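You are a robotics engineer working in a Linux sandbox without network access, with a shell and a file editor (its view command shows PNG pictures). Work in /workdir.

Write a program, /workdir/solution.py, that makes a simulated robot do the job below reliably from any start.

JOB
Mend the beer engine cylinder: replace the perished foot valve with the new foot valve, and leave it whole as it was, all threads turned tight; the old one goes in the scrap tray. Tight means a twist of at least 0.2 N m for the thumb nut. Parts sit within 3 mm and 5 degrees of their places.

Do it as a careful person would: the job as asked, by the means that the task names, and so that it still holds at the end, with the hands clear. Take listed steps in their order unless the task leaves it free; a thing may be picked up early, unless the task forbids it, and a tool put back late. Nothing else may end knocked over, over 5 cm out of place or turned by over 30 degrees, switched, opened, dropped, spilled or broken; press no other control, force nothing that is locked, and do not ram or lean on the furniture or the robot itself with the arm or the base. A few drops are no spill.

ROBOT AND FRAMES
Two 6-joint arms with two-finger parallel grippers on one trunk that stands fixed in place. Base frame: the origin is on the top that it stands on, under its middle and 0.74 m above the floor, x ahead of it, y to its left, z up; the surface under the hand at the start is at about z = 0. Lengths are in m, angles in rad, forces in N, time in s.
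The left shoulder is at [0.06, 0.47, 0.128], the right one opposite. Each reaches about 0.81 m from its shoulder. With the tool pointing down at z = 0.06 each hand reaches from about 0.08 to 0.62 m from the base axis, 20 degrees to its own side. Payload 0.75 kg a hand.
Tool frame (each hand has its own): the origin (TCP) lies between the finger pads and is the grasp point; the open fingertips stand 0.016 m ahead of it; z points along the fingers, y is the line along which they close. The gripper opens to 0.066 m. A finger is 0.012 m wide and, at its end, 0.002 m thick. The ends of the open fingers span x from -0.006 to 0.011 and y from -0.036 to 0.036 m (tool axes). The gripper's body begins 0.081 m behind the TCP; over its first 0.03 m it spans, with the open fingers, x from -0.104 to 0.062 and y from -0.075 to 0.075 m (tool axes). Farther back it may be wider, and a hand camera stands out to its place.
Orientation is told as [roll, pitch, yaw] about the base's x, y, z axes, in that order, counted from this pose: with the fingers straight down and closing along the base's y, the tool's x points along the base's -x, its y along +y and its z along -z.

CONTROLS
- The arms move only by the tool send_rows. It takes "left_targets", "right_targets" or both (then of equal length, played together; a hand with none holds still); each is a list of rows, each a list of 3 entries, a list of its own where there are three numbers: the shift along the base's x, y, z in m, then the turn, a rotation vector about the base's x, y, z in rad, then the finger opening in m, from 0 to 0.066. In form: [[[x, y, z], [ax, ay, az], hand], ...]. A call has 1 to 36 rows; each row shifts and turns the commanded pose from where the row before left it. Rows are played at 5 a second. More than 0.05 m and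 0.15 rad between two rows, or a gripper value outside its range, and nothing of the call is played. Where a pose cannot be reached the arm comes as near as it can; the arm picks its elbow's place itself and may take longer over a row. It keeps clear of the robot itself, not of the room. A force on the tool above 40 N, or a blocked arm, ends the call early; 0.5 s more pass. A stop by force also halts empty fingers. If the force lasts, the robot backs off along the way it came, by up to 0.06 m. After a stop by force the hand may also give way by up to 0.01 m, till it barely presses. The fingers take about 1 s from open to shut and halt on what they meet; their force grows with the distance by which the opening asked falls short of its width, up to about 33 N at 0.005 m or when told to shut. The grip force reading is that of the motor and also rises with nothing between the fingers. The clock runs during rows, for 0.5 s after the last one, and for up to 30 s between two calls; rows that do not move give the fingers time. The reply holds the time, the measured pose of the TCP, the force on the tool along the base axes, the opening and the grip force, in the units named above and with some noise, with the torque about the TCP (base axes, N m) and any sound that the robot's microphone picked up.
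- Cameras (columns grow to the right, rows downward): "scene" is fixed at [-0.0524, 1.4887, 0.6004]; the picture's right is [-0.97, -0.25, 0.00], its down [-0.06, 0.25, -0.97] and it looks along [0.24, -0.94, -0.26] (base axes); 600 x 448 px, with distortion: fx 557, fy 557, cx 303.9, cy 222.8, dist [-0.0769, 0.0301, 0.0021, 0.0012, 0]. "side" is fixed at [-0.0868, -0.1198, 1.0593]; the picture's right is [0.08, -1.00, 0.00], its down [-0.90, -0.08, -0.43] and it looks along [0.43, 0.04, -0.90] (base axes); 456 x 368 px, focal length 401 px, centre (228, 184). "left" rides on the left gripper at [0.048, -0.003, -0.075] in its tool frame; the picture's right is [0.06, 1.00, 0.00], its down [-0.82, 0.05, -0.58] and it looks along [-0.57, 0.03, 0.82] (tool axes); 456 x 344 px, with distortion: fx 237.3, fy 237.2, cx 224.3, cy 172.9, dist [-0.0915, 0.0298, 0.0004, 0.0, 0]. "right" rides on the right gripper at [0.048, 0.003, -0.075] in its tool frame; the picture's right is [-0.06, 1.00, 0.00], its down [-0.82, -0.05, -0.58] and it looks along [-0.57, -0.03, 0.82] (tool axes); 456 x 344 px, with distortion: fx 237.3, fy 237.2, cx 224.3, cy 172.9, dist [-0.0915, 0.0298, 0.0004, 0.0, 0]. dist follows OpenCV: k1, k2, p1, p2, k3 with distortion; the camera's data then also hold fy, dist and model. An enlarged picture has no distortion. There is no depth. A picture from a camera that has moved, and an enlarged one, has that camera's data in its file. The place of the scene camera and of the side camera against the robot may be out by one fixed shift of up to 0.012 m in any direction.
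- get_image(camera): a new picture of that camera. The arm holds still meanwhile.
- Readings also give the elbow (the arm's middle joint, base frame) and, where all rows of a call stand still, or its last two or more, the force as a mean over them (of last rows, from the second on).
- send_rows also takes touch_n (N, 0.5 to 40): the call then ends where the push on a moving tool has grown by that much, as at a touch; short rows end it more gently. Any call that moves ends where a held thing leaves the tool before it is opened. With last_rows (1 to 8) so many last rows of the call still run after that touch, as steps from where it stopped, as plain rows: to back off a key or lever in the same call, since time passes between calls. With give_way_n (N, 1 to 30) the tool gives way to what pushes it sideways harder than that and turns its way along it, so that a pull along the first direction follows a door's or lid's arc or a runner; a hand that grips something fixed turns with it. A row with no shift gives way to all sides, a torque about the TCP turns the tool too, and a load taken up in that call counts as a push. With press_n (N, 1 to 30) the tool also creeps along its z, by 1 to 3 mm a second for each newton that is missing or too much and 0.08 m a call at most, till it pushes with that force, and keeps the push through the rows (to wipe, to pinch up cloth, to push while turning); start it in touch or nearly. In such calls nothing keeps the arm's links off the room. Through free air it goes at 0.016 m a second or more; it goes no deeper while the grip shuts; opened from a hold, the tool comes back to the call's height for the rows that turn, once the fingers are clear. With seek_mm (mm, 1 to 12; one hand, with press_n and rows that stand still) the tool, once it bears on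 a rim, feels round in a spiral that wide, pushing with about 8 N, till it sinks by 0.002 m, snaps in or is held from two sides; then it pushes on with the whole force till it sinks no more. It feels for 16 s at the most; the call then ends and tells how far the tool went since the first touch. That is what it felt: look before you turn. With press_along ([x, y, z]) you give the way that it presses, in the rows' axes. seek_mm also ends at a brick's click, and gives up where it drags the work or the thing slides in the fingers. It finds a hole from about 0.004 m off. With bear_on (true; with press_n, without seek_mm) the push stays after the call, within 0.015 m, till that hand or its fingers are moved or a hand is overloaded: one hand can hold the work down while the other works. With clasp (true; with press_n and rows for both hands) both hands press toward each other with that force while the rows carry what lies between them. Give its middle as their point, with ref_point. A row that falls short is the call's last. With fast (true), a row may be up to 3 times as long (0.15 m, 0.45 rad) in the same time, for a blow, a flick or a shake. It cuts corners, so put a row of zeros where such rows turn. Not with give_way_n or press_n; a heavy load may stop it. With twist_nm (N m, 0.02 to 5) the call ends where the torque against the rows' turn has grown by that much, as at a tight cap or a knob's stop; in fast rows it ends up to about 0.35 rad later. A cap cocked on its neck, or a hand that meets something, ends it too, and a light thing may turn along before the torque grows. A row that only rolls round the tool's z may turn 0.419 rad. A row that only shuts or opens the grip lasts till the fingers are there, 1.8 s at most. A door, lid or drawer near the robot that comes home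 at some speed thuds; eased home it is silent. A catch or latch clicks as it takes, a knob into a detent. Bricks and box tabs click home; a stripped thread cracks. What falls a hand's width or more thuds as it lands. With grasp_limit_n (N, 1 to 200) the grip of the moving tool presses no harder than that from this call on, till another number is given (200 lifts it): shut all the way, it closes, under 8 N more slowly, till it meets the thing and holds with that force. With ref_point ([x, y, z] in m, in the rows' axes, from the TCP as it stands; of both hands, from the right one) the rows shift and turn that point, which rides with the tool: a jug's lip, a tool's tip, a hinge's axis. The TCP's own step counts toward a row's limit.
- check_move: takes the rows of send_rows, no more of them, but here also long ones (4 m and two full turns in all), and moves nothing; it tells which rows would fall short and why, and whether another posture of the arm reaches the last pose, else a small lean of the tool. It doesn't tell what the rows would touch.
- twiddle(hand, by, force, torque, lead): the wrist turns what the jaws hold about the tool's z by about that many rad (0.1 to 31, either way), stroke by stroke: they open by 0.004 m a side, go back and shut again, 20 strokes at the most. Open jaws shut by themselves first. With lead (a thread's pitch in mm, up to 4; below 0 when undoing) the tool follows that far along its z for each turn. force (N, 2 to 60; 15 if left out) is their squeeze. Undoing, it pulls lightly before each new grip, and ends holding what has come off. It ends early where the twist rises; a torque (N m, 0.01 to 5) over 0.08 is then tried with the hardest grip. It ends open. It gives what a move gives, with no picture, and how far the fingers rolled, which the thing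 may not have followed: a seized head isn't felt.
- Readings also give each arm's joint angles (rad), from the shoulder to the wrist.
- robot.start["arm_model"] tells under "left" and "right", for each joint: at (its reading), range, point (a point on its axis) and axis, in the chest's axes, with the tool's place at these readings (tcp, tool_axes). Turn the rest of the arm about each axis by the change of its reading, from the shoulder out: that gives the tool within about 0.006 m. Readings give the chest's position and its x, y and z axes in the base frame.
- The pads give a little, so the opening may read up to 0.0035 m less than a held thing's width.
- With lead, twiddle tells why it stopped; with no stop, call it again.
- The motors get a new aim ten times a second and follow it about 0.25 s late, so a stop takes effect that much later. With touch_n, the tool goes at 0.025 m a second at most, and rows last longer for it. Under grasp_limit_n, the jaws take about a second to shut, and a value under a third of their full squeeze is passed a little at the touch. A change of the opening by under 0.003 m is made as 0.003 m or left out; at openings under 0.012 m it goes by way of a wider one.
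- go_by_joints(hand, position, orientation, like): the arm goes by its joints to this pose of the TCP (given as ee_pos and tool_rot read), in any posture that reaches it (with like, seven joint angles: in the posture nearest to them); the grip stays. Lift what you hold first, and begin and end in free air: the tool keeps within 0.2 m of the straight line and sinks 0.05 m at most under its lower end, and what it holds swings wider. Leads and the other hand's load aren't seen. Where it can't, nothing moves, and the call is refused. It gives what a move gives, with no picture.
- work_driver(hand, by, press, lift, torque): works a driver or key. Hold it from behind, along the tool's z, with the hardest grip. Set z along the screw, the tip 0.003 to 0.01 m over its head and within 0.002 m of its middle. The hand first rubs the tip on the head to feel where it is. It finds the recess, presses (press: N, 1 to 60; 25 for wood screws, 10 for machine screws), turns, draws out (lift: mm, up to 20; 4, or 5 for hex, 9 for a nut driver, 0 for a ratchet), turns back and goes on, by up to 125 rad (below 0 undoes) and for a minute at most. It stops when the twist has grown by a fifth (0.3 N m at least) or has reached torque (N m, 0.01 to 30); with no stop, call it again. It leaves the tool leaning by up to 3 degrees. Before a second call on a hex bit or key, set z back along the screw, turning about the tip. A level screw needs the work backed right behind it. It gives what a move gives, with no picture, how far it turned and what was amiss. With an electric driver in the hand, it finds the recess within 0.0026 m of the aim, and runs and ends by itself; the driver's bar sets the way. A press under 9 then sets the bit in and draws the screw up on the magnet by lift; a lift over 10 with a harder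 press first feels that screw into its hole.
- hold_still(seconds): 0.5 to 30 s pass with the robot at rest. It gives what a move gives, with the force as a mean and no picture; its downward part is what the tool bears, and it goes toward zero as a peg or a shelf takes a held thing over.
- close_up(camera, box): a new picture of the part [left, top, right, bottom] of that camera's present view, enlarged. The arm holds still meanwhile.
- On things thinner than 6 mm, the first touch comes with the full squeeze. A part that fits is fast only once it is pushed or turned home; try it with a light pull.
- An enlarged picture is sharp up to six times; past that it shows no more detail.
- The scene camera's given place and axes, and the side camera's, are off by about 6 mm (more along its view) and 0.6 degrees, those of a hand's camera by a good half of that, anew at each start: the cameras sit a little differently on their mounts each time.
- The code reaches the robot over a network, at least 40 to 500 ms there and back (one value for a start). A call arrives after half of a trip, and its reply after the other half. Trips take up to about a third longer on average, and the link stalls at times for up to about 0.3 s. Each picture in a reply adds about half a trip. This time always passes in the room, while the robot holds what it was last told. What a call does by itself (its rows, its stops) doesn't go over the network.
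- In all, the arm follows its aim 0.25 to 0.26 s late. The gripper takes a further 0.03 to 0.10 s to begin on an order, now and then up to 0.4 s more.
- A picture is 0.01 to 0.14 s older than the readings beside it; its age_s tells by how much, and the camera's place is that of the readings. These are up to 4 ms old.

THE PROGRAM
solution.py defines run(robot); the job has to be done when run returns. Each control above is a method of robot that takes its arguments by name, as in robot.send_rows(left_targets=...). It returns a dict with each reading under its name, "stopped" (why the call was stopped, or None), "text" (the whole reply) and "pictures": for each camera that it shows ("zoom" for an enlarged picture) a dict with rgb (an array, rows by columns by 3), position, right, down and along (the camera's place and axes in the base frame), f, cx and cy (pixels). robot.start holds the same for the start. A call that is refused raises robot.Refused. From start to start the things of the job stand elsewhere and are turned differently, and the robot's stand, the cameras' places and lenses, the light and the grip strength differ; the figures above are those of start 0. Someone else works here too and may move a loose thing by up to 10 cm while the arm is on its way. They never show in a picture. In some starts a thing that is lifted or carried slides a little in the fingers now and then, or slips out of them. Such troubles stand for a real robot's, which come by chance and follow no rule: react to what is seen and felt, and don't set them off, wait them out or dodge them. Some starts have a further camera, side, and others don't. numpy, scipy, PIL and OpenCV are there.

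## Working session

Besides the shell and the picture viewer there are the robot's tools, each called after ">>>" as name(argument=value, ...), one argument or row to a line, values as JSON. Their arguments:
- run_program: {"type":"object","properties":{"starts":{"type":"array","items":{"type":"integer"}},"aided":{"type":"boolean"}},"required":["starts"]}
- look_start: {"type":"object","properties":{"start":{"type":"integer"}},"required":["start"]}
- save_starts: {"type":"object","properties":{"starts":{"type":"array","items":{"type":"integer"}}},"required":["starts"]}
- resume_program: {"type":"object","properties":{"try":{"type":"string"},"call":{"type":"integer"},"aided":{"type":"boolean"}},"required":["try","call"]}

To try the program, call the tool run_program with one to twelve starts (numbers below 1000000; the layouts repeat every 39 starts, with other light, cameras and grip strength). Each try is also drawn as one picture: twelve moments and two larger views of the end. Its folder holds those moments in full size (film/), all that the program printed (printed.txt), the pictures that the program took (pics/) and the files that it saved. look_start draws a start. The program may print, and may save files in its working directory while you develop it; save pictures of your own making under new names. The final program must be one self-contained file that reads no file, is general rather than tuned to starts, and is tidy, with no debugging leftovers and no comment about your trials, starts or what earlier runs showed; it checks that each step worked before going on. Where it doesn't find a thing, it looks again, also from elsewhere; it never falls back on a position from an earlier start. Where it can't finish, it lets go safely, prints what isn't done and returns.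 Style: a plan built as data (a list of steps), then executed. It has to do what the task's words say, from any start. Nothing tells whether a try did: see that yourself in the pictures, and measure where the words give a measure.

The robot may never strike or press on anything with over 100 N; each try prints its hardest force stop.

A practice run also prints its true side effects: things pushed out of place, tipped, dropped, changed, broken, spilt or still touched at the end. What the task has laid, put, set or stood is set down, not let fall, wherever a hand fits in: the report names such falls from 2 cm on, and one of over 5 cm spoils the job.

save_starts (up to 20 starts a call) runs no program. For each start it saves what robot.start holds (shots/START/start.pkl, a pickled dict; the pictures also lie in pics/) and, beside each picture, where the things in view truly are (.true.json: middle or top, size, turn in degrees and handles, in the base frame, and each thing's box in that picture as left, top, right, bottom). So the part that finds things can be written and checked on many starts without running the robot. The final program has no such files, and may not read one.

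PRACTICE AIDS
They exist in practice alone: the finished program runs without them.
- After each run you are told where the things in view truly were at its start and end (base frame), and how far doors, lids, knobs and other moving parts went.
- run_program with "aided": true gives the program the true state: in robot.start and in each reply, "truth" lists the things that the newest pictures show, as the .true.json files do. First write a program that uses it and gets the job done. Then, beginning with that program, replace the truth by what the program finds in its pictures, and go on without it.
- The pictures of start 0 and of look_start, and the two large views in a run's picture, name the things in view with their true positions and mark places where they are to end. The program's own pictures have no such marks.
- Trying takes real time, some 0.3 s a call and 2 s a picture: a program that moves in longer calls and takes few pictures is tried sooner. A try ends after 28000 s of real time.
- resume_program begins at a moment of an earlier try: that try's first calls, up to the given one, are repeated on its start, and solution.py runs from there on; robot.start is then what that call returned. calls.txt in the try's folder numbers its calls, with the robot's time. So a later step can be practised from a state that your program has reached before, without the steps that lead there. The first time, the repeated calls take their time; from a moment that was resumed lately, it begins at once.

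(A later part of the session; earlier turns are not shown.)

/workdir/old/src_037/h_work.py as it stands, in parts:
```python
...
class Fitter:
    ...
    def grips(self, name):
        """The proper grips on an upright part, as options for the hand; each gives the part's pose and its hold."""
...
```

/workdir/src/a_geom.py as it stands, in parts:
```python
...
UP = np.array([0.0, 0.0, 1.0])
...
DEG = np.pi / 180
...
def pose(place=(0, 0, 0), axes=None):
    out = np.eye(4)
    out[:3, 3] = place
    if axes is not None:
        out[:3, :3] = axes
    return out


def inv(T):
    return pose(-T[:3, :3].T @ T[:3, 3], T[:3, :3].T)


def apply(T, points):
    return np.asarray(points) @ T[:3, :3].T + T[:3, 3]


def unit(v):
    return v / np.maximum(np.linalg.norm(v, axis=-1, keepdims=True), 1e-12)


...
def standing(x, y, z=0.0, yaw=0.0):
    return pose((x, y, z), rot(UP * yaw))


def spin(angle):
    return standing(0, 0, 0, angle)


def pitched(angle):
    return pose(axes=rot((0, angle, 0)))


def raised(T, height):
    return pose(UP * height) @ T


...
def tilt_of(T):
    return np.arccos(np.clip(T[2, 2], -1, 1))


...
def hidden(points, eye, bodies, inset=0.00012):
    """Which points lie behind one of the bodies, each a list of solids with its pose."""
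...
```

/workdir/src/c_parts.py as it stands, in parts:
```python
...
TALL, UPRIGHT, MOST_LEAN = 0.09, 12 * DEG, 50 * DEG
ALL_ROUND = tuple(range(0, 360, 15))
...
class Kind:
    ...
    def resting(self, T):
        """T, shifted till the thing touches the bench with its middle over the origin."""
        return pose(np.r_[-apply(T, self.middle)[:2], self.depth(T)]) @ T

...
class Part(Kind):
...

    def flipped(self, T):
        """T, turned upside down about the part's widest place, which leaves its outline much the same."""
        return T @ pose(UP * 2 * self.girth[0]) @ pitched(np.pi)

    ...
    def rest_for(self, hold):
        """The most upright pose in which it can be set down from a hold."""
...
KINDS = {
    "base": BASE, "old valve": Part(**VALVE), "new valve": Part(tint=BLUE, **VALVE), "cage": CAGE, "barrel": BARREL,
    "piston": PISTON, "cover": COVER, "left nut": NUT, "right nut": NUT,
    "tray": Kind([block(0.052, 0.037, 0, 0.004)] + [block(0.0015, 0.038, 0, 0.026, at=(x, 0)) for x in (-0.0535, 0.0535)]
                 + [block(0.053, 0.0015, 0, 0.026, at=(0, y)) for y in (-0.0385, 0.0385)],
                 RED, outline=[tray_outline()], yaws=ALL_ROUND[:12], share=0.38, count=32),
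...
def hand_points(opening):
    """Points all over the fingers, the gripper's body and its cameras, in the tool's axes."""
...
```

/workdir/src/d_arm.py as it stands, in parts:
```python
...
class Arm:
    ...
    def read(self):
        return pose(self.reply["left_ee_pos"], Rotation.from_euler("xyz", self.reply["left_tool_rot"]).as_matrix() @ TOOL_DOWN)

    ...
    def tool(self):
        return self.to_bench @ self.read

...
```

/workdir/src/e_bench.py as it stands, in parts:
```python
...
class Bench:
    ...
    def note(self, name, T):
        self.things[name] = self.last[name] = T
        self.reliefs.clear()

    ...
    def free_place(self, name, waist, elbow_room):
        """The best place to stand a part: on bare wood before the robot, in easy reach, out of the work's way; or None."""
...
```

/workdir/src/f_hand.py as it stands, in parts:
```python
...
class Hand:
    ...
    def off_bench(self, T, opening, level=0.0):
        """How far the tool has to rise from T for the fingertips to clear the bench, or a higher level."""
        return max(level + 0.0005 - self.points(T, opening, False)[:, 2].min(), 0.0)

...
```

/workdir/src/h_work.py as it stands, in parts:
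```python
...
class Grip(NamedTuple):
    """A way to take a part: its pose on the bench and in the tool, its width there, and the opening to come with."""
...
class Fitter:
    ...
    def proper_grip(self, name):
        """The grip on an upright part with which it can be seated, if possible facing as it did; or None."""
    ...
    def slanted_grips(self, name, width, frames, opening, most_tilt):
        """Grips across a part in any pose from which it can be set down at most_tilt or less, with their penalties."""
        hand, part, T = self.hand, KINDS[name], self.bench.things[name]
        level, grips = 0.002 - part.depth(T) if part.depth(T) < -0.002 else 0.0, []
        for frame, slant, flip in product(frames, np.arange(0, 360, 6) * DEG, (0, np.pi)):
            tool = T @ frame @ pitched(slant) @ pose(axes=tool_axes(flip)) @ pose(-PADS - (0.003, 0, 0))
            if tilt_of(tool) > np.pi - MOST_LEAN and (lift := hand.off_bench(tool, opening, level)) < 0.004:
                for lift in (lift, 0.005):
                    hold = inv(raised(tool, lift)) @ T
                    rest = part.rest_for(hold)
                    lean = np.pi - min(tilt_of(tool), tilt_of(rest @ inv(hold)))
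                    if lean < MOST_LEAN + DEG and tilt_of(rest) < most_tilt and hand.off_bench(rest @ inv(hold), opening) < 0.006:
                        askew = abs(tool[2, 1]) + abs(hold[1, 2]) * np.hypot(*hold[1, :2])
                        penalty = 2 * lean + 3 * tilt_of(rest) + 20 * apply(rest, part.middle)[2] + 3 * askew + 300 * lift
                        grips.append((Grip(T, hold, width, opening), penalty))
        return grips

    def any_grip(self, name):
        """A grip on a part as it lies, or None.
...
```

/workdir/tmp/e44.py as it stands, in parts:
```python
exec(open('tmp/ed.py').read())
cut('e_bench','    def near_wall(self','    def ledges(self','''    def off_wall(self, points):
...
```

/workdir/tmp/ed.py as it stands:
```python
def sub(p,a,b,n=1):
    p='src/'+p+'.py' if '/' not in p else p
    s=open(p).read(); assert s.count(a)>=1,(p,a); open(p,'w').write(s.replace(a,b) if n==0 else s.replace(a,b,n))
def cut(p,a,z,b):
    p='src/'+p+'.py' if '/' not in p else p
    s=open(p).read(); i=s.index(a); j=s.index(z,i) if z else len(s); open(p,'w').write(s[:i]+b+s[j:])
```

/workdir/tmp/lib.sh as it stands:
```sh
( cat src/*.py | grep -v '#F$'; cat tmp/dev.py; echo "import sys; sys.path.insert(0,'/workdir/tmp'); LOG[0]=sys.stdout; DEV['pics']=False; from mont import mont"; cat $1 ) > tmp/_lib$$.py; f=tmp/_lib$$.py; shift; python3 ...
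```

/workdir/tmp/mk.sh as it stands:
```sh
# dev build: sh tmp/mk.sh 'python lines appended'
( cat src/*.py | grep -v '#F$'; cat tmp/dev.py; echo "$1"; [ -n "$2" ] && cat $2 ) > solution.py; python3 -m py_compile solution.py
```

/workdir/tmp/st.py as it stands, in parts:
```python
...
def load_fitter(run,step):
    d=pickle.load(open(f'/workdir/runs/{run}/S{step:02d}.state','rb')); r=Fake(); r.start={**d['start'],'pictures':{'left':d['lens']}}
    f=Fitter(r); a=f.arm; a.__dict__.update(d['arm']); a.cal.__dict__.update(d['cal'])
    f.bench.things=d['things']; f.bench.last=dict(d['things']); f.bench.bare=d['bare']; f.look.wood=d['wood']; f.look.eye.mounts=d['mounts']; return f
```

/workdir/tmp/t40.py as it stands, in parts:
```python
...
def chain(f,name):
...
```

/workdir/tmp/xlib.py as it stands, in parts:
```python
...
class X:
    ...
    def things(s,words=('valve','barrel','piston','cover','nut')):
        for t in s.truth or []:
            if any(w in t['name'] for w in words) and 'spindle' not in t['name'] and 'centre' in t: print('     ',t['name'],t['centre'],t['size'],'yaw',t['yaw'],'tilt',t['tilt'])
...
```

```bash
cd /workdir && tail -c +29001 src/h_work.py; echo ------; cat tmp/dev.py; echo -----; cat tmp/drop.py; echo -----; cat tmp/x3.py
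```

```text
------
import pickle, os, time, traceback
np.set_printoptions(precision=4,suppress=True,linewidth=170)
LOG=[None]; DEV={'n':0,'pics':True}
def log(*a):
    if LOG[0] is None: LOG[0]=open('log.txt','w')
    print(*a,file=LOG[0],flush=True)
def mm(v): return (np.array(v)*1000).round(1)
def dg(v): return np.degrees(v).round(1)
def overlay(view,items,others=(),scale=1.0):
    im=cv2.resize(np.ascontiguousarray(view.rgb[:,:,::-1]),None,fx=scale,fy=scale,interpolation=cv2.INTER_CUBIC)
    for k,(solids,T) in enumerate(items):
        P,t=outline(view,solids,T,list(others),6.0)
        for u in view.project(apply(T,P)) if len(P) else []:
            cv2.circle(im,tuple(((u+0.5)*scale-0.5).round().astype(int)),1,[(0,255,0),(255,0,255),(255,255,0),(0,0,255)][k%4],-1)
    return im
def plainview(view): return {a:b for a,b in view.__dict__.items() if a not in('slopes','tint')}
def loadview(path):
    d,k=pickle.load(open(path,'rb')); v=object.__new__(View); v.__dict__.update(d); v.slopes={}; return v,k
def dev_fit(tag,view,solids,T0,fit,others,tool=None,camera=None):
    DEV['n']+=1; n=f"{DEV['n']:03d}_{tag.replace(' ','_')}"
    if tool is not None: st=step_between(inv(T0)@tool,inv(fit.T)@tool); where=''
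    elif camera is not None: st=gap_between(camera@T0,camera@fit.T); P=camera@fit.T; where=f'at {mm(P[:3,3])} tilt {dg(tilt_of(P))} yaw {dg(yaw_of(P))}'
    else: st=step_between(T0,fit.T); where=''
    log(f'  [{n}] share {fit.share:.2f}/{fit.least:.2f} n {fit.count} d {mm(st[:3])} {dg(st[3:])} {where}')
    if DEV['pics']:
        cv2.imwrite(n+'.jpg',overlay(view,[(solids,fit.T)],others))
        f=DEV.get('fitter')
        if f: pickle.dump((plainview(view),dict(T0=T0,T=fit.T,camera=camera,things=dict(f.bench.things),opening=f.arm.opening,mount=f.look.eye.mount,held=f.hand.held,hold=f.hand.hold,wood=f.look.wood,tool=f.arm.tool)),open(n+'.pkl','wb'))
def bench_picture(b):
    im=np.dstack([b.bare*120]*3).astype(np.uint8); r=b.relief(); im[r>0]=np.c_[0*r[r>0],80+r[r>0].clip(0,.25)*700,255+0*r[r>0]]
    return cv2.resize(im[::-1,::-1][20:-40,30:-50],None,fx=1.5,fy=1.5,interpolation=cv2.INTER_NEAREST)
def dev_glance(look,view,camera):
    DEV['n']+=1; n=f"{DEV['n']:03d}_glance"; log(f'  [{n}]')
    if DEV['pics']:
        a=view.rgb[:,:,::-1]; m=bench_picture(look.bench); cv2.imwrite(n+'.jpg',np.hstack([a,cv2.resize(m,(m.shape[1]*a.shape[0]//m.shape[0],a.shape[0]))]))
        pickle.dump((plainview(view),dict(camera=camera,things=dict(look.bench.things),opening=look.arm.opening,mount=look.eye.mount,wood=look.wood,waist=look.arm.waist)),open(n+'.pkl','wb'))
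def dev_show(f,tag,goal,point=(0,0,TIP_Z)):
    a=f.arm; r=a.reply
    log(f"   {tag} t={r['time']:.0f} off {mm(apply(a.tool,point)-apply(goal,point))} {dg(gap_between(goal,a.tool)[3:])} F {r['left_ft_force']} Tz {r['left_wrist_torque'][2]} o {mm(a.opening)} q5 {a.q[5]:.2f}")
def dev_truth(*keys): return [(t['name'],t['centre'][2],t['yaw'],t['tilt']) for t in DEV.get('truth',[]) if any(k in t['name'] for k in keys)]
def dev_trouble(f,t): log('TROUBLE',t,'t',f.arm.reply['time'],'call',DEV['calls'][0],'at',mm(f.arm.tool[:3,3]),[x.name+':'+str(x.lineno) for x in traceback.extract_tb(t.__traceback__)][1:]); DEV['nf']=DEV.get('nf',0)+('not found' in str(t))
class Counted:
    def __init__(s,r,n): s.r=r; s.start=r.start; s.Refused=r.Refused; DEV['calls']=[n]
    def __getattr__(s,k):
        def f(**a):
            DEV['calls'][0]+=1; r=getattr(s.r,k)(**a)
            if 'truth' in r: DEV['truth']=r['truth']
            if DEV['pics'] and 'left_ee_pos' in r:
                with open('trace.pkl','ab') as h: pickle.dump((DEV['calls'][0],k,a,{x:y for x,y in r.items() if x.startswith('left') or x in('time','stopped')},[x.name for x in traceback.extract_stack()][-7:-2]),h)
                for line in r['text'].splitlines():
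                    if 'sound' in line or 'heard' in line: log('   SOUND',line)
            return r
        return f
def save_state(f,name):
    a=f.arm; c=a.cal
    d=dict(start={k:v for k,v in DEV['start'].items() if k!='pictures'},lens=dict(DEV['start']['pictures']['left']),arm={k:getattr(a,k) for k in('asked','aim','play','lag','way')},cal=dict(x=c.x,cov=c.cov,guess=c.guess),
      sights=[(t,l,x.__dict__) for t,l,x in c.sights],fs=[(t,x.__dict__) for t,x in c.finger_sights],things=f.bench.things,bare=f.bench.bare,held=f.hand.held,hold=f.hand.hold,width=f.hand.width,
      wood=f.look.wood,whole=f.look.landmark is CYLINDER.solids,mounts=f.look.eye.mounts,calls=DEV['calls'][0],n=DEV['n'],extra={k:v for k,v in f.__dict__.items() if k not in('arm','bench','hand','look')})
    pickle.dump(d,open(name,'wb'))
def dev_begin(robot):
    if not RESUME:
        DEV['start']=robot.start; f=DEV['fitter']=Fitter(Counted(robot,0)); return f,0
    d=pickle.load(open(f'/workdir/runs/{RESUME[0]}/S{RESUME[1]:02d}.state','rb')); r=Counted(robot,d['calls']); DEV['n']=d['n']
    r.start=DEV['start']={**d['start'],'pictures':{'left':d['lens']}}; f=DEV['fitter']=Fitter(r); a=f.arm
    a.__dict__.update(d['arm']); a.cal.__dict__.update(d['cal']); a.cal.sights=[(t,l,Fit(**x)) for t,l,x in d['sights']]; a.cal.finger_sights=[(t,Fit(**x)) for t,x in d['fs']]
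    f.bench.things=d['things']; f.bench.bare=d['bare']; f.hand.held=d['held']; f.hand.hold=d['hold']; f.hand.width=d.get('width'); f.look.wood=d['wood']; f.look.eye.mounts=d['mounts']; f.__dict__.update(d['extra'])
    if not d['whole']: f.look.landmark=BASE.solids
    a.reply=robot.start
    if 'left_ee_pos' not in a.reply: a.call('hold_still',seconds=0.5)
    return f,RESUME[1]
def dev_step(f,number,purpose):
    log(f"STEP {number} {purpose} t={f.arm.reply['time']:.0f} call {DEV['calls'][0]} cpu {time.process_time():.0f}")
    if number and DEV['pics']: save_state(f,f'S{number:02d}.state')
    if number in HOOKS: return HOOKS[number](f)
    return number==LAST
RESUME=None; LAST=99; HOOKS={}
-----
def arm_drops(f):
    rng=np.random.default_rng(int(abs(sum(DEV['start']['left_ee_pos']))*1e4)+SEED)
    todo={int(k):round(rng.uniform(0.15,0.95),2) for k in rng.choice(POOL,NDROPS,replace=False)}; log('START',todo); print('drops',todo); rows=f.arm.rows
    def dropping(steps,**o):
        if DEV['step'] in todo and f.hand.held and len(steps)>4 and any(x.name=='reach' for x in traceback.extract_stack()):
            n=max(1,int(len(steps)*todo.pop(DEV['step']))); a=f.arm; w=min(a.opening+0.012,OPEN)
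            a.call('send_rows',left_targets=[[s[:3].tolist(),s[3:].tolist(),0.0 if i<n else w] for i,s in enumerate((steps+[np.zeros(6)]*3)[:n+3])])
            a.grip(0); log('INJECTED DROP',f.hand.held); raise Trouble('injected drop')
        return rows(steps,**o)
    f.arm.rows=dropping
_dev_step=dev_step
def dev_step(f,number,purpose):
    if 'step' not in DEV: arm_drops(f)
    DEV['step']=number
    return _dev_step(f,number,purpose)
-----
def h(f):
    f.bench.note(NAME,pose(np.array(AT)/1000)); f.bench.forget(NAME); f.look.landmark=BASE.solids; f.arm.asked=0.0; f.hand.foiled=[]; f.recover()
HOOKS={RESUME[1]:h}
```

```bash
cd /workdir && cat tmp/t48.py; echo ----; cat tmp/st.py; echo ----; cat tmp/t51.py; echo ---; cat tmp/t52.py; ls runs/053_start8 | tail -20; sh tmp/mk.sh 'LAST=99' && echo compiled
```

```text
exec(open('/workdir/tmp/st.py').read())
def log(*a): pass
f=load_fitter('041_start400',3); b=f.bench; n='right nut'; tilt=float(sys.argv[1])
spots=[(58,y) for y in(-70,-45,-20,-10,0,10,20,30,45,70)]+[(66,19),(70,0)]+[(-58,y) for y in(-60,-30,0,30,60)]+[(x,s*91) for s in(-1,1) for x in(-30,0,30)]
for x,y in spots:
    b.note(n,pose((x/1e3,y/1e3,0))@NUT.resting(spin(1.0)@pitched(tilt*DEG))); t=time.time()
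    r='proper' if f.proper_grip(n) else 'any' if f.any_grip(n) else next((f'slide {mm(w)}' for w in b.ways_out(n,0.05) if f.fingertip_on(n,w) is not None),'NONE')
    print(tilt,x,y,r,round(time.time()-t,1))
----
class Fake:
    Refused=KeyError
def load_fitter(run,step):
    d=pickle.load(open(f'/workdir/runs/{run}/S{step:02d}.state','rb')); r=Fake(); r.start={**d['start'],'pictures':{'left':d['lens']}}
    f=Fitter(r); a=f.arm; a.__dict__.update(d['arm']); a.cal.__dict__.update(d['cal'])
    f.bench.things=d['things']; f.bench.last=dict(d['things']); f.bench.bare=d['bare']; f.look.wood=d['wood']; f.look.eye.mounts=d['mounts']; return f
----
import glob
class Stub: pass
def stub_look(k):
    L=object.__new__(Lookout); L.bench=Bench(); L.bench.things=dict(k['things']); L.wood=k['wood']
    L.arm=Stub(); L.arm.opening=k['opening']; L.eye=Stub(); L.eye.mount=k['mount']; L.hand=Hand(L.arm,L.bench)
    if k.get('held'): L.hand.held,L.hand.hold,L.hand.width=k['held'],k['hold'],KINDS[k['held']].width
    return L
rows=[]
for f in sorted(sum((glob.glob(f'runs/{r}_*/*_{n}.pkl') for r in sys.argv[1].split(',') for n in ('nut','valve','cage')),[])):
    v,k=loadview(f); name=f.split('/')[-1][4:-4].replace('_',' '); P=k['camera']@k['T']; kind=KINDS[name]
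    if by_seat(name,P): continue
    L=stub_look(k); cam=k['camera']; others=L.screens(cam,(name,))
    def near(T):
        lean=5*DEG if tilt_of(T)>0.2 else DEG
        return locate(v,kind.solids,inv(cam)@T,doubt(T,pose(apply(T,kind.marks.mean(0))),(.003,.003,.004),(lean,lean,2*DEG)),others,1)
    a=near(P)
    if a.least<0.42 or a.count<70: continue
    b=near(P@pose(UP*2*kind.girth[0])@pitched(np.pi))
    sc=lambda x:(x.least-15*max(L.bench.sunk(name,cam@x.T)-0.004,0)-0.34)*x.count
    rows.append((f[5:-4],name,dg(tilt_of(P)),a.least,a.count,sc(a),b.least,b.count,sc(b)))
pickle.dump(rows,open(f'/tmp/flip{sys.argv[1][:3]}.pkl','wb'))
---
import sys,glob,re
for d in sorted(sum((glob.glob(a) for a in sys.argv[2:]),[])):
    L=open(d+'/log.txt').read().splitlines()
    for i,l in enumerate(L):
        m=re.match(r'\s+find (.*)',l)
        if not m or not re.search(sys.argv[1],m[1]): continue
        fits=[]
        for x in L[i+1:]:
            k=re.match(r'\s+\[(\d+)_'+m[1].replace(' ','_')+r'\] share \S+/(\S+) n (\d+).* at \[(.*)\] tilt (\S+)',x)
            if k: fits.append(f"{k[1]}:{k[2]}/{k[3]} ({','.join(str(round(float(v))) for v in k[4].split())}) {round(float(k[5]))}")
            elif 'glance' not in x and 'via' not in x and 'FLIP' not in x: break
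        if fits: print(d[5:].replace('start',''),m[1],len(fits),' | '.join(fits[-2:]))
173_cover.jpg
173_cover.pkl
174_cover.jpg
174_cover.pkl
175_cover.jpg
175_cover.pkl
176_glance.jpg
176_glance.pkl
S01.state
S02.state
S03.state
S04.state
calls.txt
film
film.png
log.txt
pics
printed.txt
solution.py
trace.pkl
compiled
```

```bash
cd /workdir && cat > tmp/t53.py <<'E'
exec(open('/workdir/tmp/st.py').read())
def log(*a): pass
f=load_fitter('053_start8',4); b=f.bench; import types
for n in sys.argv[1].split(','):
    n=n.replace('_',' '); part=KINDS[n]; keep=b.things[n]
    for tilt in part.tilts:
        for yaw in (0.3,1.7,3.4):
            place=b.free_place(n,f.arm.waist,0.05)
            b.note(n,pose(place)@part.resting(spin(yaw)@pitched(tilt*DEG))); t=time.time(); chain=[tilt]
            for _ in range(6):
                if f.proper_grip(n): chain.append('proper'); break
                g=f.any_grip(n)
                if not g: chain.append('NONE'); break
                rest=part.rest_for(g.hold); tl=tilt_of(rest)/DEG; chain.append(f'{tl:.0f}(w{g.width*1e3:.0f})')
                if tl<=part.sway+0.5: rest=part.resting(np.eye(4))
                outward=unit(place-f.arm.waist); poses=[standing(*place,a*DEG)@rest for a in ALL_ROUND]
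                b.note(n,min(poses,key=lambda T:T[:3,2]@outward))
            print(n,yaw,chain,round(time.time()-t,1))
            b.note(n,keep)
E
(sh tmp/lib.sh tmp/t53.py cover,cage,barrel > /tmp/a.txt 2>&1 &) ; sh tmp/lib.sh tmp/t53.py piston,right_nut,new_valve; sleep 20; cat /tmp/a.txt
```

```text
piston 0.3 [0, 'proper'] 0.3
piston 1.7 [0, 'proper'] 0.2
piston 3.4 [0, 'proper'] 0.2
piston 0.3 [98, '4(w10)', 'proper'] 0.5
piston 1.7 [98, '4(w10)', 'proper'] 0.4
piston 3.4 [98, '0(w10)', 'proper'] 0.3
right nut 0.3 [0, 'proper'] 0.1
right nut 1.7 [0, 'proper'] 0.0
right nut 3.4 [0, 'proper'] 0.1
right nut 0.3 [36, '0(w24)', 'proper'] 0.5
right nut 1.7 [36, '0(w24)', 'proper'] 0.5
right nut 3.4 [36, '0(w24)', 'proper'] 0.6
right nut 0.3 [90, '36(w24)', '0(w24)', 'proper'] 0.9
right nut 1.7 [90, '0(w24)', 'proper'] 0.3
right nut 3.4 [90, '0(w24)', 'proper'] 0.4
right nut 0.3 [180, '90(w24)', '36(w24)', '0(w24)', 'proper'] 1.6
right nut 1.7 [180, '90(w24)', '36(w24)', '0(w24)', 'proper'] 1.3
right nut 3.4 [180, '90(w24)', '36(w24)', '0(w24)', 'proper'] 1.0
new valve 0.3 [0, 'proper'] 0.1
new valve 1.7 [0, 'proper'] 0.2
new valve 3.4 [0, 'proper'] 0.2
new valve 0.3 [57, '0(w28)', 'proper'] 0.5
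new valve 1.7 [57, '0(w28)', 'proper'] 0.4
new valve 3.4 [57, '0(w28)', 'proper'] 0.5
new valve 0.3 [90, '0(w28)', 'proper'] 0.5
new valve 1.7 [90, '0(w28)', 'proper'] 0.4
new valve 3.4 [90, '0(w28)', 'proper'] 0.4
new valve 0.3 [122, '57(w28)', '0(w28)', 'proper'] 0.8
new valve 1.7 [122, '57(w28)', '0(w28)', 'proper'] 0.7
new valve 3.4 [122, '57(w28)', '0(w28)', 'proper'] 0.4
new valve 0.3 [180, '90(w28)', '57(w28)', '0(w28)', 'proper'] 1.1
new valve 1.7 [180, '90(w28)', '57(w28)', '0(w28)', 'proper'] 1.1
new valve 3.4 [180, '90(w28)', '57(w28)', '0(w28)', 'proper'] 1.1
cover 0.3 [0, 'proper'] 0.2
cover 1.7 [0, 'proper'] 0.2
cover 3.4 [0, 'proper'] 0.1
cover 0.3 [90, '4(w25)', 'proper'] 0.7
cover 1.7 [90, '0(w25)', 'proper'] 0.7
cover 3.4 [90, '22(w25)', 'proper'] 0.5
cover 0.3 [136, '90(w25)', '0(w25)', 'proper'] 1.0
cover 1.7 [136, '40(w25)', 'proper'] 0.7
cover 3.4 [136, '90(w25)', '0(w25)', 'proper'] 1.3
cover 0.3 [180, '90(w58)', '0(w58)', 'proper'] 0.4
cover 1.7 [180, '90(w58)', '0(w58)', 'proper'] 0.4
cover 3.4 [180, '90(w58)', '0(w58)', 'proper'] 0.4
cage 0.3 [0, 'proper'] 0.2
cage 1.7 [0, 'proper'] 0.1
cage 3.4 [0, 'proper'] 0.1
cage 0.3 [114, '16(w56)', 'proper'] 0.2
cage 1.7 [114, '22(w56)', 'proper'] 0.3
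cage 3.4 [114, '22(w56)', 'proper'] 0.5
cage 0.3 [180, '114(w56)', '22(w56)', 'proper'] 1.5
cage 1.7 [180, '114(w56)', '22(w56)', 'proper'] 1.3
cage 3.4 [180, '114(w56)', '22(w56)', 'proper'] 1.4
barrel 0.3 [0, 'proper'] 0.1
barrel 1.7 [0, 'proper'] 0.0
barrel 3.4 [0, 'proper'] 0.1
barrel 0.3 [90, '4(w56)', 'proper'] 0.3
barrel 1.7 [90, '0(w56)', 'proper'] 0.3
barrel 3.4 [90, '4(w56)', 'proper'] 0.3
```

```bash
cd /workdir && sed -e "s/('nut','valve','cage')/('cover',)/" -e 's#^pickle.dump.*#[print(r[0],*np.round(r[2:],2)) for r in rows if r[-1]>0.5*r[5]]; print(len(rows))#' tmp/t51.py > tmp/t54.py && sh tmp/lib.sh tmp/t54.py 051,053 | tail -20; sh tmp/mk.sh 'RESUME=("053_start8",4); LAST=5; NAME="cover"; AT=(-81,-130.5,94.8)' tmp/x3.py
```

```text
053_start25/039_cover 1.0 0.79 297.0 133.64 0.92 191.0 96.03
053_start25/118_cover 0.9 0.77 295.0 128.26 0.92 188.0 90.38
053_start26/032_cover 0.3 0.85 299.0 152.58 0.92 191.0 93.11
053_start26/133_cover 0.3 0.86 298.0 156.01 0.9 188.0 85.65
053_start3/037_cover 0.3 0.88 297.0 160.82 0.96 191.0 102.25
053_start3/214_cover 0.2 0.88 301.0 162.27 0.92 189.0 93.14
053_start31/041_cover 0.3 0.88 298.0 161.71 0.96 190.0 100.98
053_start31/093_cover 0.1 0.89 295.0 161.87 0.97 193.0 105.3
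053_start35/041_cover 0.3 0.87 301.0 160.35 0.97 185.0 99.63
053_start35/137_cover 0.3 0.88 298.0 161.7 0.97 188.0 100.65
053_start6/039_cover 0.5 0.8 359.0 163.6 0.83 264.0 101.79
053_start6/040_cover 0.7 0.82 416.0 199.96 0.84 305.0 124.14
053_start6/087_cover 0.2 0.86 297.0 153.41 0.91 189.0 88.4
053_start6/089_cover 0.6 0.83 316.0 154.14 0.85 221.0 88.63
053_start6/091_cover 0.8 0.73 418.0 163.27 0.74 305.0 89.83
053_start6/092_cover 0.3 0.8 300.0 136.7 0.86 193.0 81.4
053_start8/146_cover 1.2 0.5 140.0 22.86 0.57 122.0 27.58
053_start9/043_cover 0.1 0.81 295.0 138.73 0.98 192.0 105.95
053_start9/110_cover 0.1 0.85 297.0 150.57 0.98 188.0 104.57
52
```

>>> resume_program(
  try="053_start8",
  call=189,
)

```text
start 8: the program ran to its end; ended at 644 s after 136 calls; force stops 0; side effects: none; picture: runs/054_start8/film.png
truly, at the start (base frame, m): foot valve middle [0.355, 0.034, 0.017], turned 20.0 degrees; valve cage middle [0.264, 0.191, 0.047], turned -87.0 degrees; steel barrel middle [0.264, 0.191, 0.097], turned -87.0 degrees; piston middle [0.264, 0.191, 0.136], turned -87.0 degrees; top cover middle [0.264, 0.191, 0.165], turned -87.0 degrees; thumb nut middle [0.261, 0.241, 0.172], turned -87.0 degrees; thumb nut middle [0.266, 0.141, 0.172], turned -87.0 degrees; scrap tray top [0.379, 0.253, 0.004], turned 154.0 degrees; tasting glass middle [0.35, -0.611, 0.035], turned 93.0 degrees; tasting glass middle [0.262, -0.615, 0.035], turned 93.0 degrees; tasting glass middle [0.438, -0.607, 0.035], turned 93.0 degrees; scrap tray middle [0.379, 0.253, 0.013], turned 154.0 degrees; red miniature middle [0.441, -0.691, 0.053], turned -87.0 degrees; coil spring middle [0.3, -0.208, 0.037], turned 93.0 degrees; valve spindle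 middle [0.358, -0.205, 0.043], turned 93.0 degrees; leaflet middle [0.57, 0.202, 0.133], turned -86.0 degrees
truly, at the end (base frame, m): 
Trouble while trying to take off the cover: something is in the way of the hand
Trouble while trying to take off the cover: something is in the way of the hand
Trouble while trying to take off the cover: something is in the way of the hand
Trouble while trying to take off the cover: something is in the way of the hand
Trouble while trying to take off the cover: something is in the way of the hand
Trouble while trying to take off the cover: the arm was stopped (stopped in row 1 (left hand): the held thing left the tool; the commanded pose is now the measured one)
Trouble while trying to take off the cover: something is in the way of the hand
Trouble while trying to take off the cover: something is in the way of the hand
Not done: take off the cover; take out the piston; take off the barrel; take out the valve cage; put the perished valve in the scrap tray; fit the new valve; put back the valve cage; put back the barrel; put back the piston; put back the cover; run the left nut down; run the right nut down; tighten the nuts; make sure that the cylinder is whole; make sure that the perished valve is in the scrap tray; take the hand clear
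```

```bash
cd /workdir && cut -c1-200 runs/054_start8/log.txt | head -90
```

```text
STEP 4 take off the cover t=308 call 175 cpu 0
   find cover
  [031_cover] share 0.15/0.14 n 202 d [ 0.3  2.4 29.2] [ 14.5  88.3 -12.5] at [ -80.7 -128.1   29.2] tilt 89.3 yaw 46.3
  [032_cover] share 0.36/0.32 n 180 d [11.9 -9.2 26.5] [-146.5   63.3   52.2] at [ -28.8 -119.8   26.5] tilt 141.9 yaw -48.0
  [033_cover] share 0.27/0.25 n 151 d [ 5.2 -4.7 37.1] [-142.3   64.1   58.9] at [ -5.1 -87.7  37.1] tilt 136.7 yaw -50.7
  [034_cover] share 0.19/0.19 n 243 d [40.6 18.6 31.8] [ 135.4    3.9 -116.4] at [ -33.  -116.    31.8] tilt 98.6 yaw 6.4
  [035_glance]
  [036_cover] share 0.49/0.41 n 102 d [ 5.3 20.1 29.6] [ 125.6 -126.3    0.6] at [  5.3 -27.9  63.6] tilt 178.1 yaw -90.3
  [037_cover] share 0.73/0.71 n 159 d [40.3 -3.2 18.5] [-137.5   62.9   39.7] at [ -40.7 -133.7   18.5] tilt 142.4 yaw -45.5
  [038_cover] share 0.72/0.39 n 271 d [  6.3  -6.3 -22.6] [-2.7  7.6  0.8] at [ -28.8 -132.7   15.6] tilt 140.7 yaw -50.4
  [039_cover] share 0.66/0.64 n 265 d [ 7.   3.6 -7.2] [-1.6  9.3  0.5] at [ -28.1 -122.8   31. ] tilt 138.9 yaw -51.4
  [040_glance]
  [041_rack] share 0.35/0.33 n 270 d [-2.2 -8.   0. ] [-0.  -0.  89.9] at [  39.5 -333.5    0. ] tilt 0.0 yaw 89.9
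  [042_rack] share 0.37/0.36 n 217 d [  6.7 -32.4   0. ] [ 0. -0.  0.] at [  10.1 -366.7    0. ] tilt 0.0 yaw 0.0
  [043_rack] share 0.21/0.18 n 58 d [10.8  6.  -0. ] [ -0.    0.  157.6] at [-13.  -46.2  -0. ] tilt 0.0 yaw 157.6
  [044_glance]
   choose room 0.012 clutter 0.00 yaw 148.5 lean [  8.6 -24.6] at [ -45.7 -108.6   23.2]
   choose room 0.012 clutter 0.00 yaw 148.5 lean [  8.6 -24.6] at [ -45.7 -108.6   23.2]
  [045_cover] share 0.72/0.71 n 259 d [-1.4 -1.7  0.8] [ 0.1 -0.4 -0.6] at [ -29.5 -124.5   31.8] tilt 139.1 yaw -51.7
TROUBLE something is in the way of the hand t 414.9 call 202 at [ -43.2 -113.2   43.3] ['park:1840', 'stand_up:1829', 'take_anyhow:1821', 'take:1732', 'descend:1013', 'settle:996']
  [046_glance]
  [047_rack] share 0.29/0.24 n 87 d [ 1.1 26.4 -0. ] [-0.   0.   6.5] at [-12.3 -84.6  -0. ] tilt 0.0 yaw 6.5
  [048_rack] share 0.52/0.40 n 91 d [-4.3  9.  -0. ] [-0.  -0.  10.1] at [ 25. -78.  -0.] tilt 0.0 yaw 10.1
  [049_rack] share 0.54/0.46 n 131 d [ 17.3 -17.6   0. ] [  0.   -0.  100.1] at [-29.3 -99.5   0. ] tilt 0.0 yaw 100.1
  [050_glance]
   choose room 0.008 clutter 0.00 yaw -43.1 lean [ -5.6 -22.2] at [ -42.  -111.1   24. ]
   choose room 0.008 clutter 0.00 yaw -43.1 lean [ -5.6 -22.2] at [ -42.  -111.1   24. ]
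  [051_cover] share 0.19/0.19 n 257 d [-0.5  2.1 -1.9] [ 0.6  0.4 -0.6] at [ -30.  -122.4   29.9] tilt 138.4 yaw -52.2
   find cover
  [052_cover] share 0.89/0.88 n 207 d [13.9 18.8 32.1] [-137.6  115.1    0.2] at [ -15.6 -105.6   32.1] tilt 179.4 yaw -79.8
  [053_cover] share 0.81/0.78 n 277 d [-0.1  0.7 -0.4] [-0.5 -0.1 -0.1] at [ -15.7 -104.9   31.8] tilt 179.6 yaw -79.9
   choose room 0.012 clutter 0.05 yaw -79.8 lean [41.4  7. ] at [ -13.9 -114.3   13.2]
  [054_cover] share 0.77/0.73 n 188 d [ 0.6 -0.7  1. ] [-0.9  0.2 -0.1] at [ -15.1 -105.6   32.8] tilt 179.1 yaw -80.0
TROUBLE something is in the way of the hand t 465.5 call 223 at [ -13.  -116.    46.7] ['park:1840', 'stand_up:1829', 'take_anyhow:1821', 'take:1732', 'descend:1012', 'settle:996']
   via [-27.1 -81.5 207. ]
  [055_glance]
  [056_rack] share 0.38/0.38 n 265 d [-12.6 -19.4   0. ] [-0. -0. 90.] at [  39.4 -333.5    0. ] tilt 0.0 yaw 90.0
  [057_rack] share 0.41/0.37 n 211 d [ -0.6 -52.8   0. ] [ 0. -0. -0.] at [   9.8 -366.5    0. ] tilt 0.0 yaw -0.0
  [058_rack] share 0.14/0.14 n 93 d [ 2.4  0.2 -0. ] [ 0.   0.  28.4] at [ 81.7 -55.5  -0. ] tilt 0.0 yaw 28.4
  [059_glance]
   choose room 0.012 clutter 0.05 yaw 100.0 lean [40.5  7.1] at [ -14.1 -110.9   20. ]
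   choose room 0.012 clutter 0.05 yaw 100.0 lean [40.5  7.1] at [ -14.1 -110.9   20. ]
  [060_cover] share 0.67/0.65 n 240 d [-0.3 -0.2 -0.9] [0.4 0.2 0.3] at [ -15.4 -105.8   31.9] tilt 179.6 yaw -79.7
TROUBLE something is in the way of the hand t 496.7 call 237 at [ -14.1 -112.6   50.3] ['park:1840', 'stand_up:1829', 'take_anyhow:1821', 'take:1732', 'descend:1012', 'settle:996']
   via [-27.3 -81.6 139.8]
  [061_glance]
  [062_rack] share 0.41/0.36 n 211 d [-21.  -51.8   0. ] [ 0.  -0.  -0.3] at [   9.5 -366.     0. ] tilt 0.0 yaw -0.3
  [063_rack] share 0.20/0.20 n 257 d [-17.9  -3.4  -0. ] [ -0.    0.  115.6] at [  51.7 -326.8   -0. ] tilt 0.0 yaw 115.6
  [064_rack] share 0.11/0.09 n 71 d [-3.9 -2.   0. ] [ 0.  -0.  24.2] at [-30.3 -85.2   0. ] tilt 0.0 yaw 24.2
  [065_glance]
   choose room 0.008 clutter 0.04 yaw -124.6 lean [ 34.1 -23.9] at [ -20.9 -113.8   13.2]
   choose room 0.008 clutter 0.04 yaw -124.6 lean [ 34.1 -23.9] at [ -20.9 -113.8   13.2]
  [066_cover] share 0.89/0.85 n 148 d [-0.5  1.5  0.9] [-0.4  1.3 -1.2] at [ -15.9 -104.3   32.8] tilt 178.4 yaw -80.9
TROUBLE something is in the way of the hand t 524.7 call 251 at [ -23.7 -116.2   45.8] ['park:1840', 'stand_up:1829', 'take_anyhow:1821', 'take:1732', 'descend:1012', 'settle:996']
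  [067_glance]
  [068_rack] share 0.25/0.16 n 274 d [ 1.4  1.  -0. ] [ 0.  -0.  89.9] at [  40.2 -299.7   -0. ] tilt 0.0 yaw 89.9
  [069_rack] share 0.13/0.08 n 259 d [-20.5 -14.7   0. ] [ 0.  -0.  73.4] at [  57.4 -324.3    0. ] tilt 0.0 yaw 73.4
  [070_rack] share 0.42/0.36 n 193 d [ 12.4 -63.    0. ] [ 0.  -0.  -0.2] at [   9.7 -366.4    0. ] tilt 0.0 yaw -0.2
  [071_glance]
   choose room 0.012 clutter 0.04 yaw -81.5 lean [40.6  7.7] at [ -14.9 -114.1   13.8]
   choose room 0.012 clutter 0.04 yaw -81.5 lean [40.6  7.7] at [ -14.9 -114.1   13.8]
   via [-23.1 -79.8 207. ]
  [072_cover] share 0.77/0.72 n 191 d [ 0.1  1.3 -0.1] [ 0.1 -1.6 -0.1] at [ -15.8 -103.    32.7] tilt 179.2 yaw -81.0
TROUBLE something is in the way of the hand t 553.6 call 265 at [ -17.9 -113.3   41.2] ['park:1840', 'stand_up:1829', 'take_anyhow:1821', 'take:1732', 'descend:1012', 'settle:996']
   STOP stopped in row 1 (left hand): the held thing left the tool; the commanded pose is now the measured one
TROUBLE the arm was stopped (stopped in row 1 (left hand): the held thing left the tool; the commanded pose is now the measured one) t 555.6 call 267 at [ -18.1 -106.3   52.1] ['park:1840', 'stand_up:
   via [ 45.3 -42.3 207. ]
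  [073_glance]
  [074_rack] share 0.68/0.60 n 76 d [ 2.8 13.5 -0. ] [ 0.  -0.  90.2] at [-35.7 -84.7  -0. ] tilt 0.0 yaw 90.2
  [075_glance]
   choose room 0.012 clutter 0.00 yaw -60.0 lean [30. -0.] at [-10.8 -90.9  46.4]
   slide [ -0. -50.   0.] t=590 off [-0.8 -0.6  2.5] [-0.1 -0.3  0.1] F [0.9, -0.5, 5.7] Tz 0.02 o 0.0 q5 0.20
   slid t=595 off [ -0.7 -48.    2.9] [-0.  -0.2  0.1] F [-1.6, 7.1, 3.2] Tz 0.01 o 0.0 q5 0.20
   find cover
  [076_cover] share 0.93/0.93 n 174 d [-5.2 -1.6 32. ] [-122.3  130.7    0.9] at [ -21.  -129.6   32. ] tilt 178.8 yaw -93.8
  [077_cover] share 0.88/0.86 n 210 d [ 0.4 -0.2 -1. ] [-1.1 -0.2 -0. ] at [ -20.6 -129.9   31. ] tilt 179.4 yaw -93.9
   choose room 0.008 clutter 0.00 yaw -78.8 lean [5.8 0.6] at [ -19.7 -133.9   17.8]
   choose room 0.008 clutter 0.00 yaw -78.8 lean [5.8 0.6] at [ -19.7 -133.9   17.8]
  [078_cover] share 0.80/0.76 n 223 d [-0.6  0.2  0.5] [0.7 0.2 0.2] at [ -21.3 -129.7   31.6] tilt 179.2 yaw -93.6
TROUBLE something is in the way of the hand t 620.4 call 300 at [ -20.  -138.3   49.9] ['park:1840', 'stand_up:1829', 'take_anyhow:1821', 'take:1732', 'descend:1012', 'settle:996']
  [079_glance]
   choose room 0.004 clutter 0.00 yaw -123.7 lean [ 35.6 -23.7] at [ -26.4 -137.4   13. ]
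   choose room 0.004 clutter 0.00 yaw -123.7 lean [ 35.6 -23.7] at [ -26.4 -137.4   13. ]
  [080_cover] share 0.93/0.91 n 164 d [-0.6  4.5  0.8] [-1.2  0.9 -1. ] at [ -21.8 -125.2   32.4] tilt 179.2 yaw -94.6
TROUBLE something is in the way of the hand t 636.8 call 308 at [ -27.  -135.8   46.2] ['park:1840', 'stand_up:1829', 'take_anyhow:1821', 'take:1732', 'descend:1012', 'settle:996']
```

View /workdir/runs/054_start8/film.png

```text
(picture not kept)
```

```bash
cd /workdir && cat > tmp/e45.py <<'E'
exec(open('tmp/ed.py').read())
sub('h_work','''            if tilt_of(tool) > np.pi - MOST_LEAN and (lift := hand.off_bench(tool, opening, level)) < 0.004:
                for lift in (lift, 0.005):
                    hold = inv(raised(tool, lift)) @ T
                    rest = part.rest_for(hold)
                    lean = np.pi - min(tilt_of(tool), tilt_of(rest @ inv(hold)))
                    if lean < MOST_LEAN + DEG and tilt_of(rest) < most_tilt and hand.off_bench(rest @ inv(hold), opening) < 0.006:
                        askew = abs(tool[2, 1]) + abs(hold[1, 2]) * np.hypot(*hold[1, :2])
                        penalty = 2 * lean + 3 * tilt_of(rest) + 20 * apply(rest, part.middle)[2] + 3 * askew + 300 * lift
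                        grips.append((Grip(T, hold, width, opening), penalty))
''','''            if tilt_of(tool) < np.pi - MOST_LEAN or (lift := hand.off_bench(tool, opening, level)) > 0.004:
                continue
            for lift in (lift, 0.005):
                hold = inv(raised(tool, lift)) @ T
                rest = part.rest_for(hold)
                lean = np.pi - min(tilt_of(tool), tilt_of(rest @ inv(hold)))
                if (lean < MOST_LEAN + DEG and tilt_of(rest) < most_tilt and hand.off_bench(rest @ inv(hold), opening) < 0.006
                        and not any(part.overhangs(place, hold, opening) for place in (T, rest))):
                    askew = abs(tool[2, 1]) + abs(hold[1, 2]) * np.hypot(*hold[1, :2])
                    penalty = 2 * lean + 3 * tilt_of(rest) + 20 * apply(rest, part.middle)[2] + 3 * askew + 300 * lift
                    grips.append((Grip(T, hold, width, opening), penalty))
''')
sub('c_parts','''    def flipped(self, T):''','''    def overhangs(self, T, hold, opening):
        """Whether, at T, it is in the way of open fingers that come straight down to a hold."""
        return hidden(apply(T @ inv(hold), hand_points(opening)), T[:3, 3] + UP * 10, [(self.solids, T)], 0.001).any()

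    def flipped(self, T):''')
E
python3 tmp/e45.py; (sh tmp/lib.sh tmp/t53.py cover,cage,barrel > /tmp/a.txt 2>&1 &) ; sh tmp/lib.sh tmp/t53.py piston,right_nut,new_valve | grep -v '\[0,'; sleep 10; grep -v '\[0,' /tmp/a.txt
```

```text
piston 0.3 [98, '0(w10)', 'proper'] 0.4
piston 1.7 [98, '0(w10)', 'proper'] 0.3
piston 3.4 [98, '0(w10)', 'proper'] 0.3
right nut 0.3 [36, '0(w24)', 'proper'] 1.3
right nut 1.7 [36, '0(w24)', 'proper'] 1.2
right nut 3.4 [36, '0(w24)', 'proper'] 1.2
right nut 0.3 [90, '36(w24)', '0(w24)', 'proper'] 1.6
right nut 1.7 [90, '0(w24)', 'proper'] 0.6
right nut 3.4 [90, '0(w24)', 'proper'] 0.6
right nut 0.3 [180, '90(w24)', '36(w24)', '0(w24)', 'proper'] 2.1
right nut 1.7 [180, '90(w24)', '36(w24)', '0(w24)', 'proper'] 2.1
right nut 3.4 [180, '90(w24)', '36(w24)', '0(w24)', 'proper'] 2.0
new valve 0.3 [57, '0(w28)', 'proper'] 0.6
new valve 1.7 [57, '0(w28)', 'proper'] 0.5
new valve 3.4 [57, '0(w28)', 'proper'] 0.8
new valve 0.3 [90, '0(w28)', 'proper'] 0.7
new valve 1.7 [90, '0(w28)', 'proper'] 0.8
new valve 3.4 [90, '0(w28)', 'proper'] 0.7
new valve 0.3 [122, '57(w28)', '0(w28)', 'proper'] 1.7
new valve 1.7 [122, '57(w28)', '0(w28)', 'proper'] 1.3
new valve 3.4 [122, '57(w28)', '0(w28)', 'proper'] 1.3
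new valve 0.3 [180, '90(w28)', '57(w28)', '0(w28)', 'proper'] 4.6
new valve 1.7 [180, '90(w28)', '57(w28)', '0(w28)', 'proper'] 4.8
new valve 3.4 [180, '90(w28)', '57(w28)', '0(w28)', 'proper'] 4.0
cover 0.3 [90, '4(w25)', 'proper'] 2.2
cover 1.7 [90, '0(w25)', 'proper'] 1.7
cover 3.4 [90, '22(w25)', 'proper'] 2.0
cover 0.3 [136, '40(w10)', 'proper'] 1.6
cover 1.7 [136, '40(w10)', 'proper'] 1.6
cover 3.4 [136, 'NONE'] 6.5
cover 0.3 [180, '90(w58)', '0(w58)', 'proper'] 1.1
cover 1.7 [180, '90(w58)', '0(w58)', 'proper'] 1.2
cover 3.4 [180, '90(w58)', '0(w58)', 'proper'] 1.3
cage 0.3 [114, '16(w56)', 'proper'] 0.2
cage 1.7 [114, '22(w56)', 'proper'] 0.3
cage 3.4 [114, '22(w56)', 'proper'] 0.5
cage 0.3 [180, '114(w56)', '22(w56)', 'proper'] 3.3
cage 1.7 [180, '114(w56)', '22(w56)', 'proper'] 3.0
cage 3.4 [180, '114(w56)', '22(w56)', 'proper'] 3.1
barrel 0.3 [90, '4(w56)', 'proper'] 0.3
barrel 1.7 [90, '0(w56)', 'proper'] 0.3
barrel 3.4 [90, '4(w56)', 'proper'] 0.3
```

```bash
cd /workdir && sh tmp/mk.sh 'RESUME=("053_start8",4); LAST=5; NAME="cover"; AT=(-81,-130.5,94.8)' tmp/x3.py
```

```text
(no output)
```

>>> resume_program(
  try="053_start8",
  call=189,
)

```text
start 8: the program ran to its end; ended at 327 s after 6 calls; force stops 0; side effects: none; picture: runs/055_start8/film.png
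truly, at the start (base frame, m): foot valve middle [0.355, 0.034, 0.017], turned 20.0 degrees; valve cage middle [0.264, 0.191, 0.047], turned -87.0 degrees; steel barrel middle [0.264, 0.191, 0.097], turned -87.0 degrees; piston middle [0.264, 0.191, 0.136], turned -87.0 degrees; top cover middle [0.264, 0.191, 0.165], turned -87.0 degrees; thumb nut middle [0.261, 0.241, 0.172], turned -87.0 degrees; thumb nut middle [0.266, 0.141, 0.172], turned -87.0 degrees; scrap tray top [0.379, 0.253, 0.004], turned 154.0 degrees; tasting glass middle [0.35, -0.611, 0.035], turned 93.0 degrees; tasting glass middle [0.262, -0.615, 0.035], turned 93.0 degrees; tasting glass middle [0.438, -0.607, 0.035], turned 93.0 degrees; scrap tray middle [0.379, 0.253, 0.013], turned 154.0 degrees; red miniature middle [0.441, -0.691, 0.053], turned -87.0 degrees; coil spring middle [0.3, -0.208, 0.037], turned 93.0 degrees; valve spindle middle [0.358, -0.205, 0.043], turned 93.0 degrees; leaflet middle [0.57, 0.202, 0.133], turned -86.0 degrees
truly, at the end (base frame, m): foot valve middle [0.355, 0.034, 0.017], turned 20.0 degrees; valve cage middle [0.264, 0.191, 0.047], turned -87.0 degrees; steel barrel middle [0.264, 0.191, 0.098], turned -87.0 degrees; piston middle [0.264, 0.191, 0.136], turned -87.0 degrees; top cover middle [0.167, 0.03, 0.016], turned -81.0 degrees; thumb nut middle [0.123, 0.186, 0.007], turned 145.0 degrees; thumb nut middle [0.047, 0.182, 0.007], turned 149.0 degrees; scrap tray top [0.379, 0.253, 0.004], turned 154.0 degrees; sealing ring middle [0.297, -0.15, 0.033], turned 93.0 degrees; scrap tray middle [0.379, 0.253, 0.013], turned 154.0 degrees; measure badge middle [0.355, -0.149, 0.022], turned -87.0 degrees; tasting glass middle [0.35, -0.611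, 0.035], turned 93.0 degrees; tasting glass middle [0.262, -0.615, 0.035], turned 93.0 degrees; coil spring middle [0.3, -0.208, 0.037], turned 93.0 degrees; tasting glass middle [0.438, -0.607, 0.035], turned 93.0 degrees; valve spindle middle [0.358, -0.205, 0.043], turned 93.0 degrees
```

```bash
cd /workdir && grep -v 'glance\|_rack' runs/055_start8/log.txt | cut -c1-200 | head -70
```

```text
STEP 4 take off the cover t=308 call 175 cpu 0
   find cover
  [031_cover] share 0.79/0.73 n 269 d [-23.  -26.7   0.2] [-0.1  0.1  6.6] at [-104.  -157.2    0.2] tilt 0.1 yaw 6.6
  [032_cover] share 0.80/0.75 n 411 d [0.5 1.1 0.7] [-0.  -1.3  0. ] at [-103.5 -156.1    0.9] tilt 1.2 yaw 6.7
   choose room 0.028 clutter 0.00 yaw -83.3 lean [ 0. -0.] at [-103.2 -158.1   23.9]
STEP 5 take out the piston t=326 call 181 cpu 11
```

```bash
cd /workdir && sed -n '184,196p' runs/053_start8/calls.txt | cut -c1-160; wc -l runs/054_start8/calls.txt; sed -n '186,196p' runs/054_start8/calls.txt | cut -c1-160; grep -n 'TROUBLE\|DROPPED' runs/053_start8/log.txt | head -3 | cut -c1-220
```

```text
184 299.8 s send_rows
185 301.6 s send_rows
186 302.8 s send_rows
187 304.1 s send_rows
188 305.4 s send_rows
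189 308.1 s send_rows
190 309.1 s send_rows
191 310.2 s send_rows
192 312.0 s send_rows
193 312.2 s close_up
194 316.0 s get_image
195 316.9 s close_up
196 320.8 s close_up
325 runs/054_start8/calls.txt
186 302.8 s send_rows
187 304.1 s send_rows
188 305.4 s send_rows
189 308.1 s send_rows
190 309.4 s send_rows
191 311.5 s send_rows
192 311.7 s close_up
193 322.0 s get_image
194 325.1 s close_up
195 336.0 s close_up
196 345.7 s close_up
75:TROUBLE the right nut has swung in the fingers t 274.5 call 164 at [-138.9  -68.3   76.4] ['unscrew:1957', 'put_by:1759', 'set_down:1735']
96:TROUBLE the arm was stopped (stopped in row 9 (left hand): the held thing left the tool; the commanded pose is now the measured one) t 308.1 call 189 at [ -81.3 -133.   116.7] ['park:1824', 'put_by:1759', 'set_down:17
97:   DROPPED cover [ -81.  -130.5   94.8]
```

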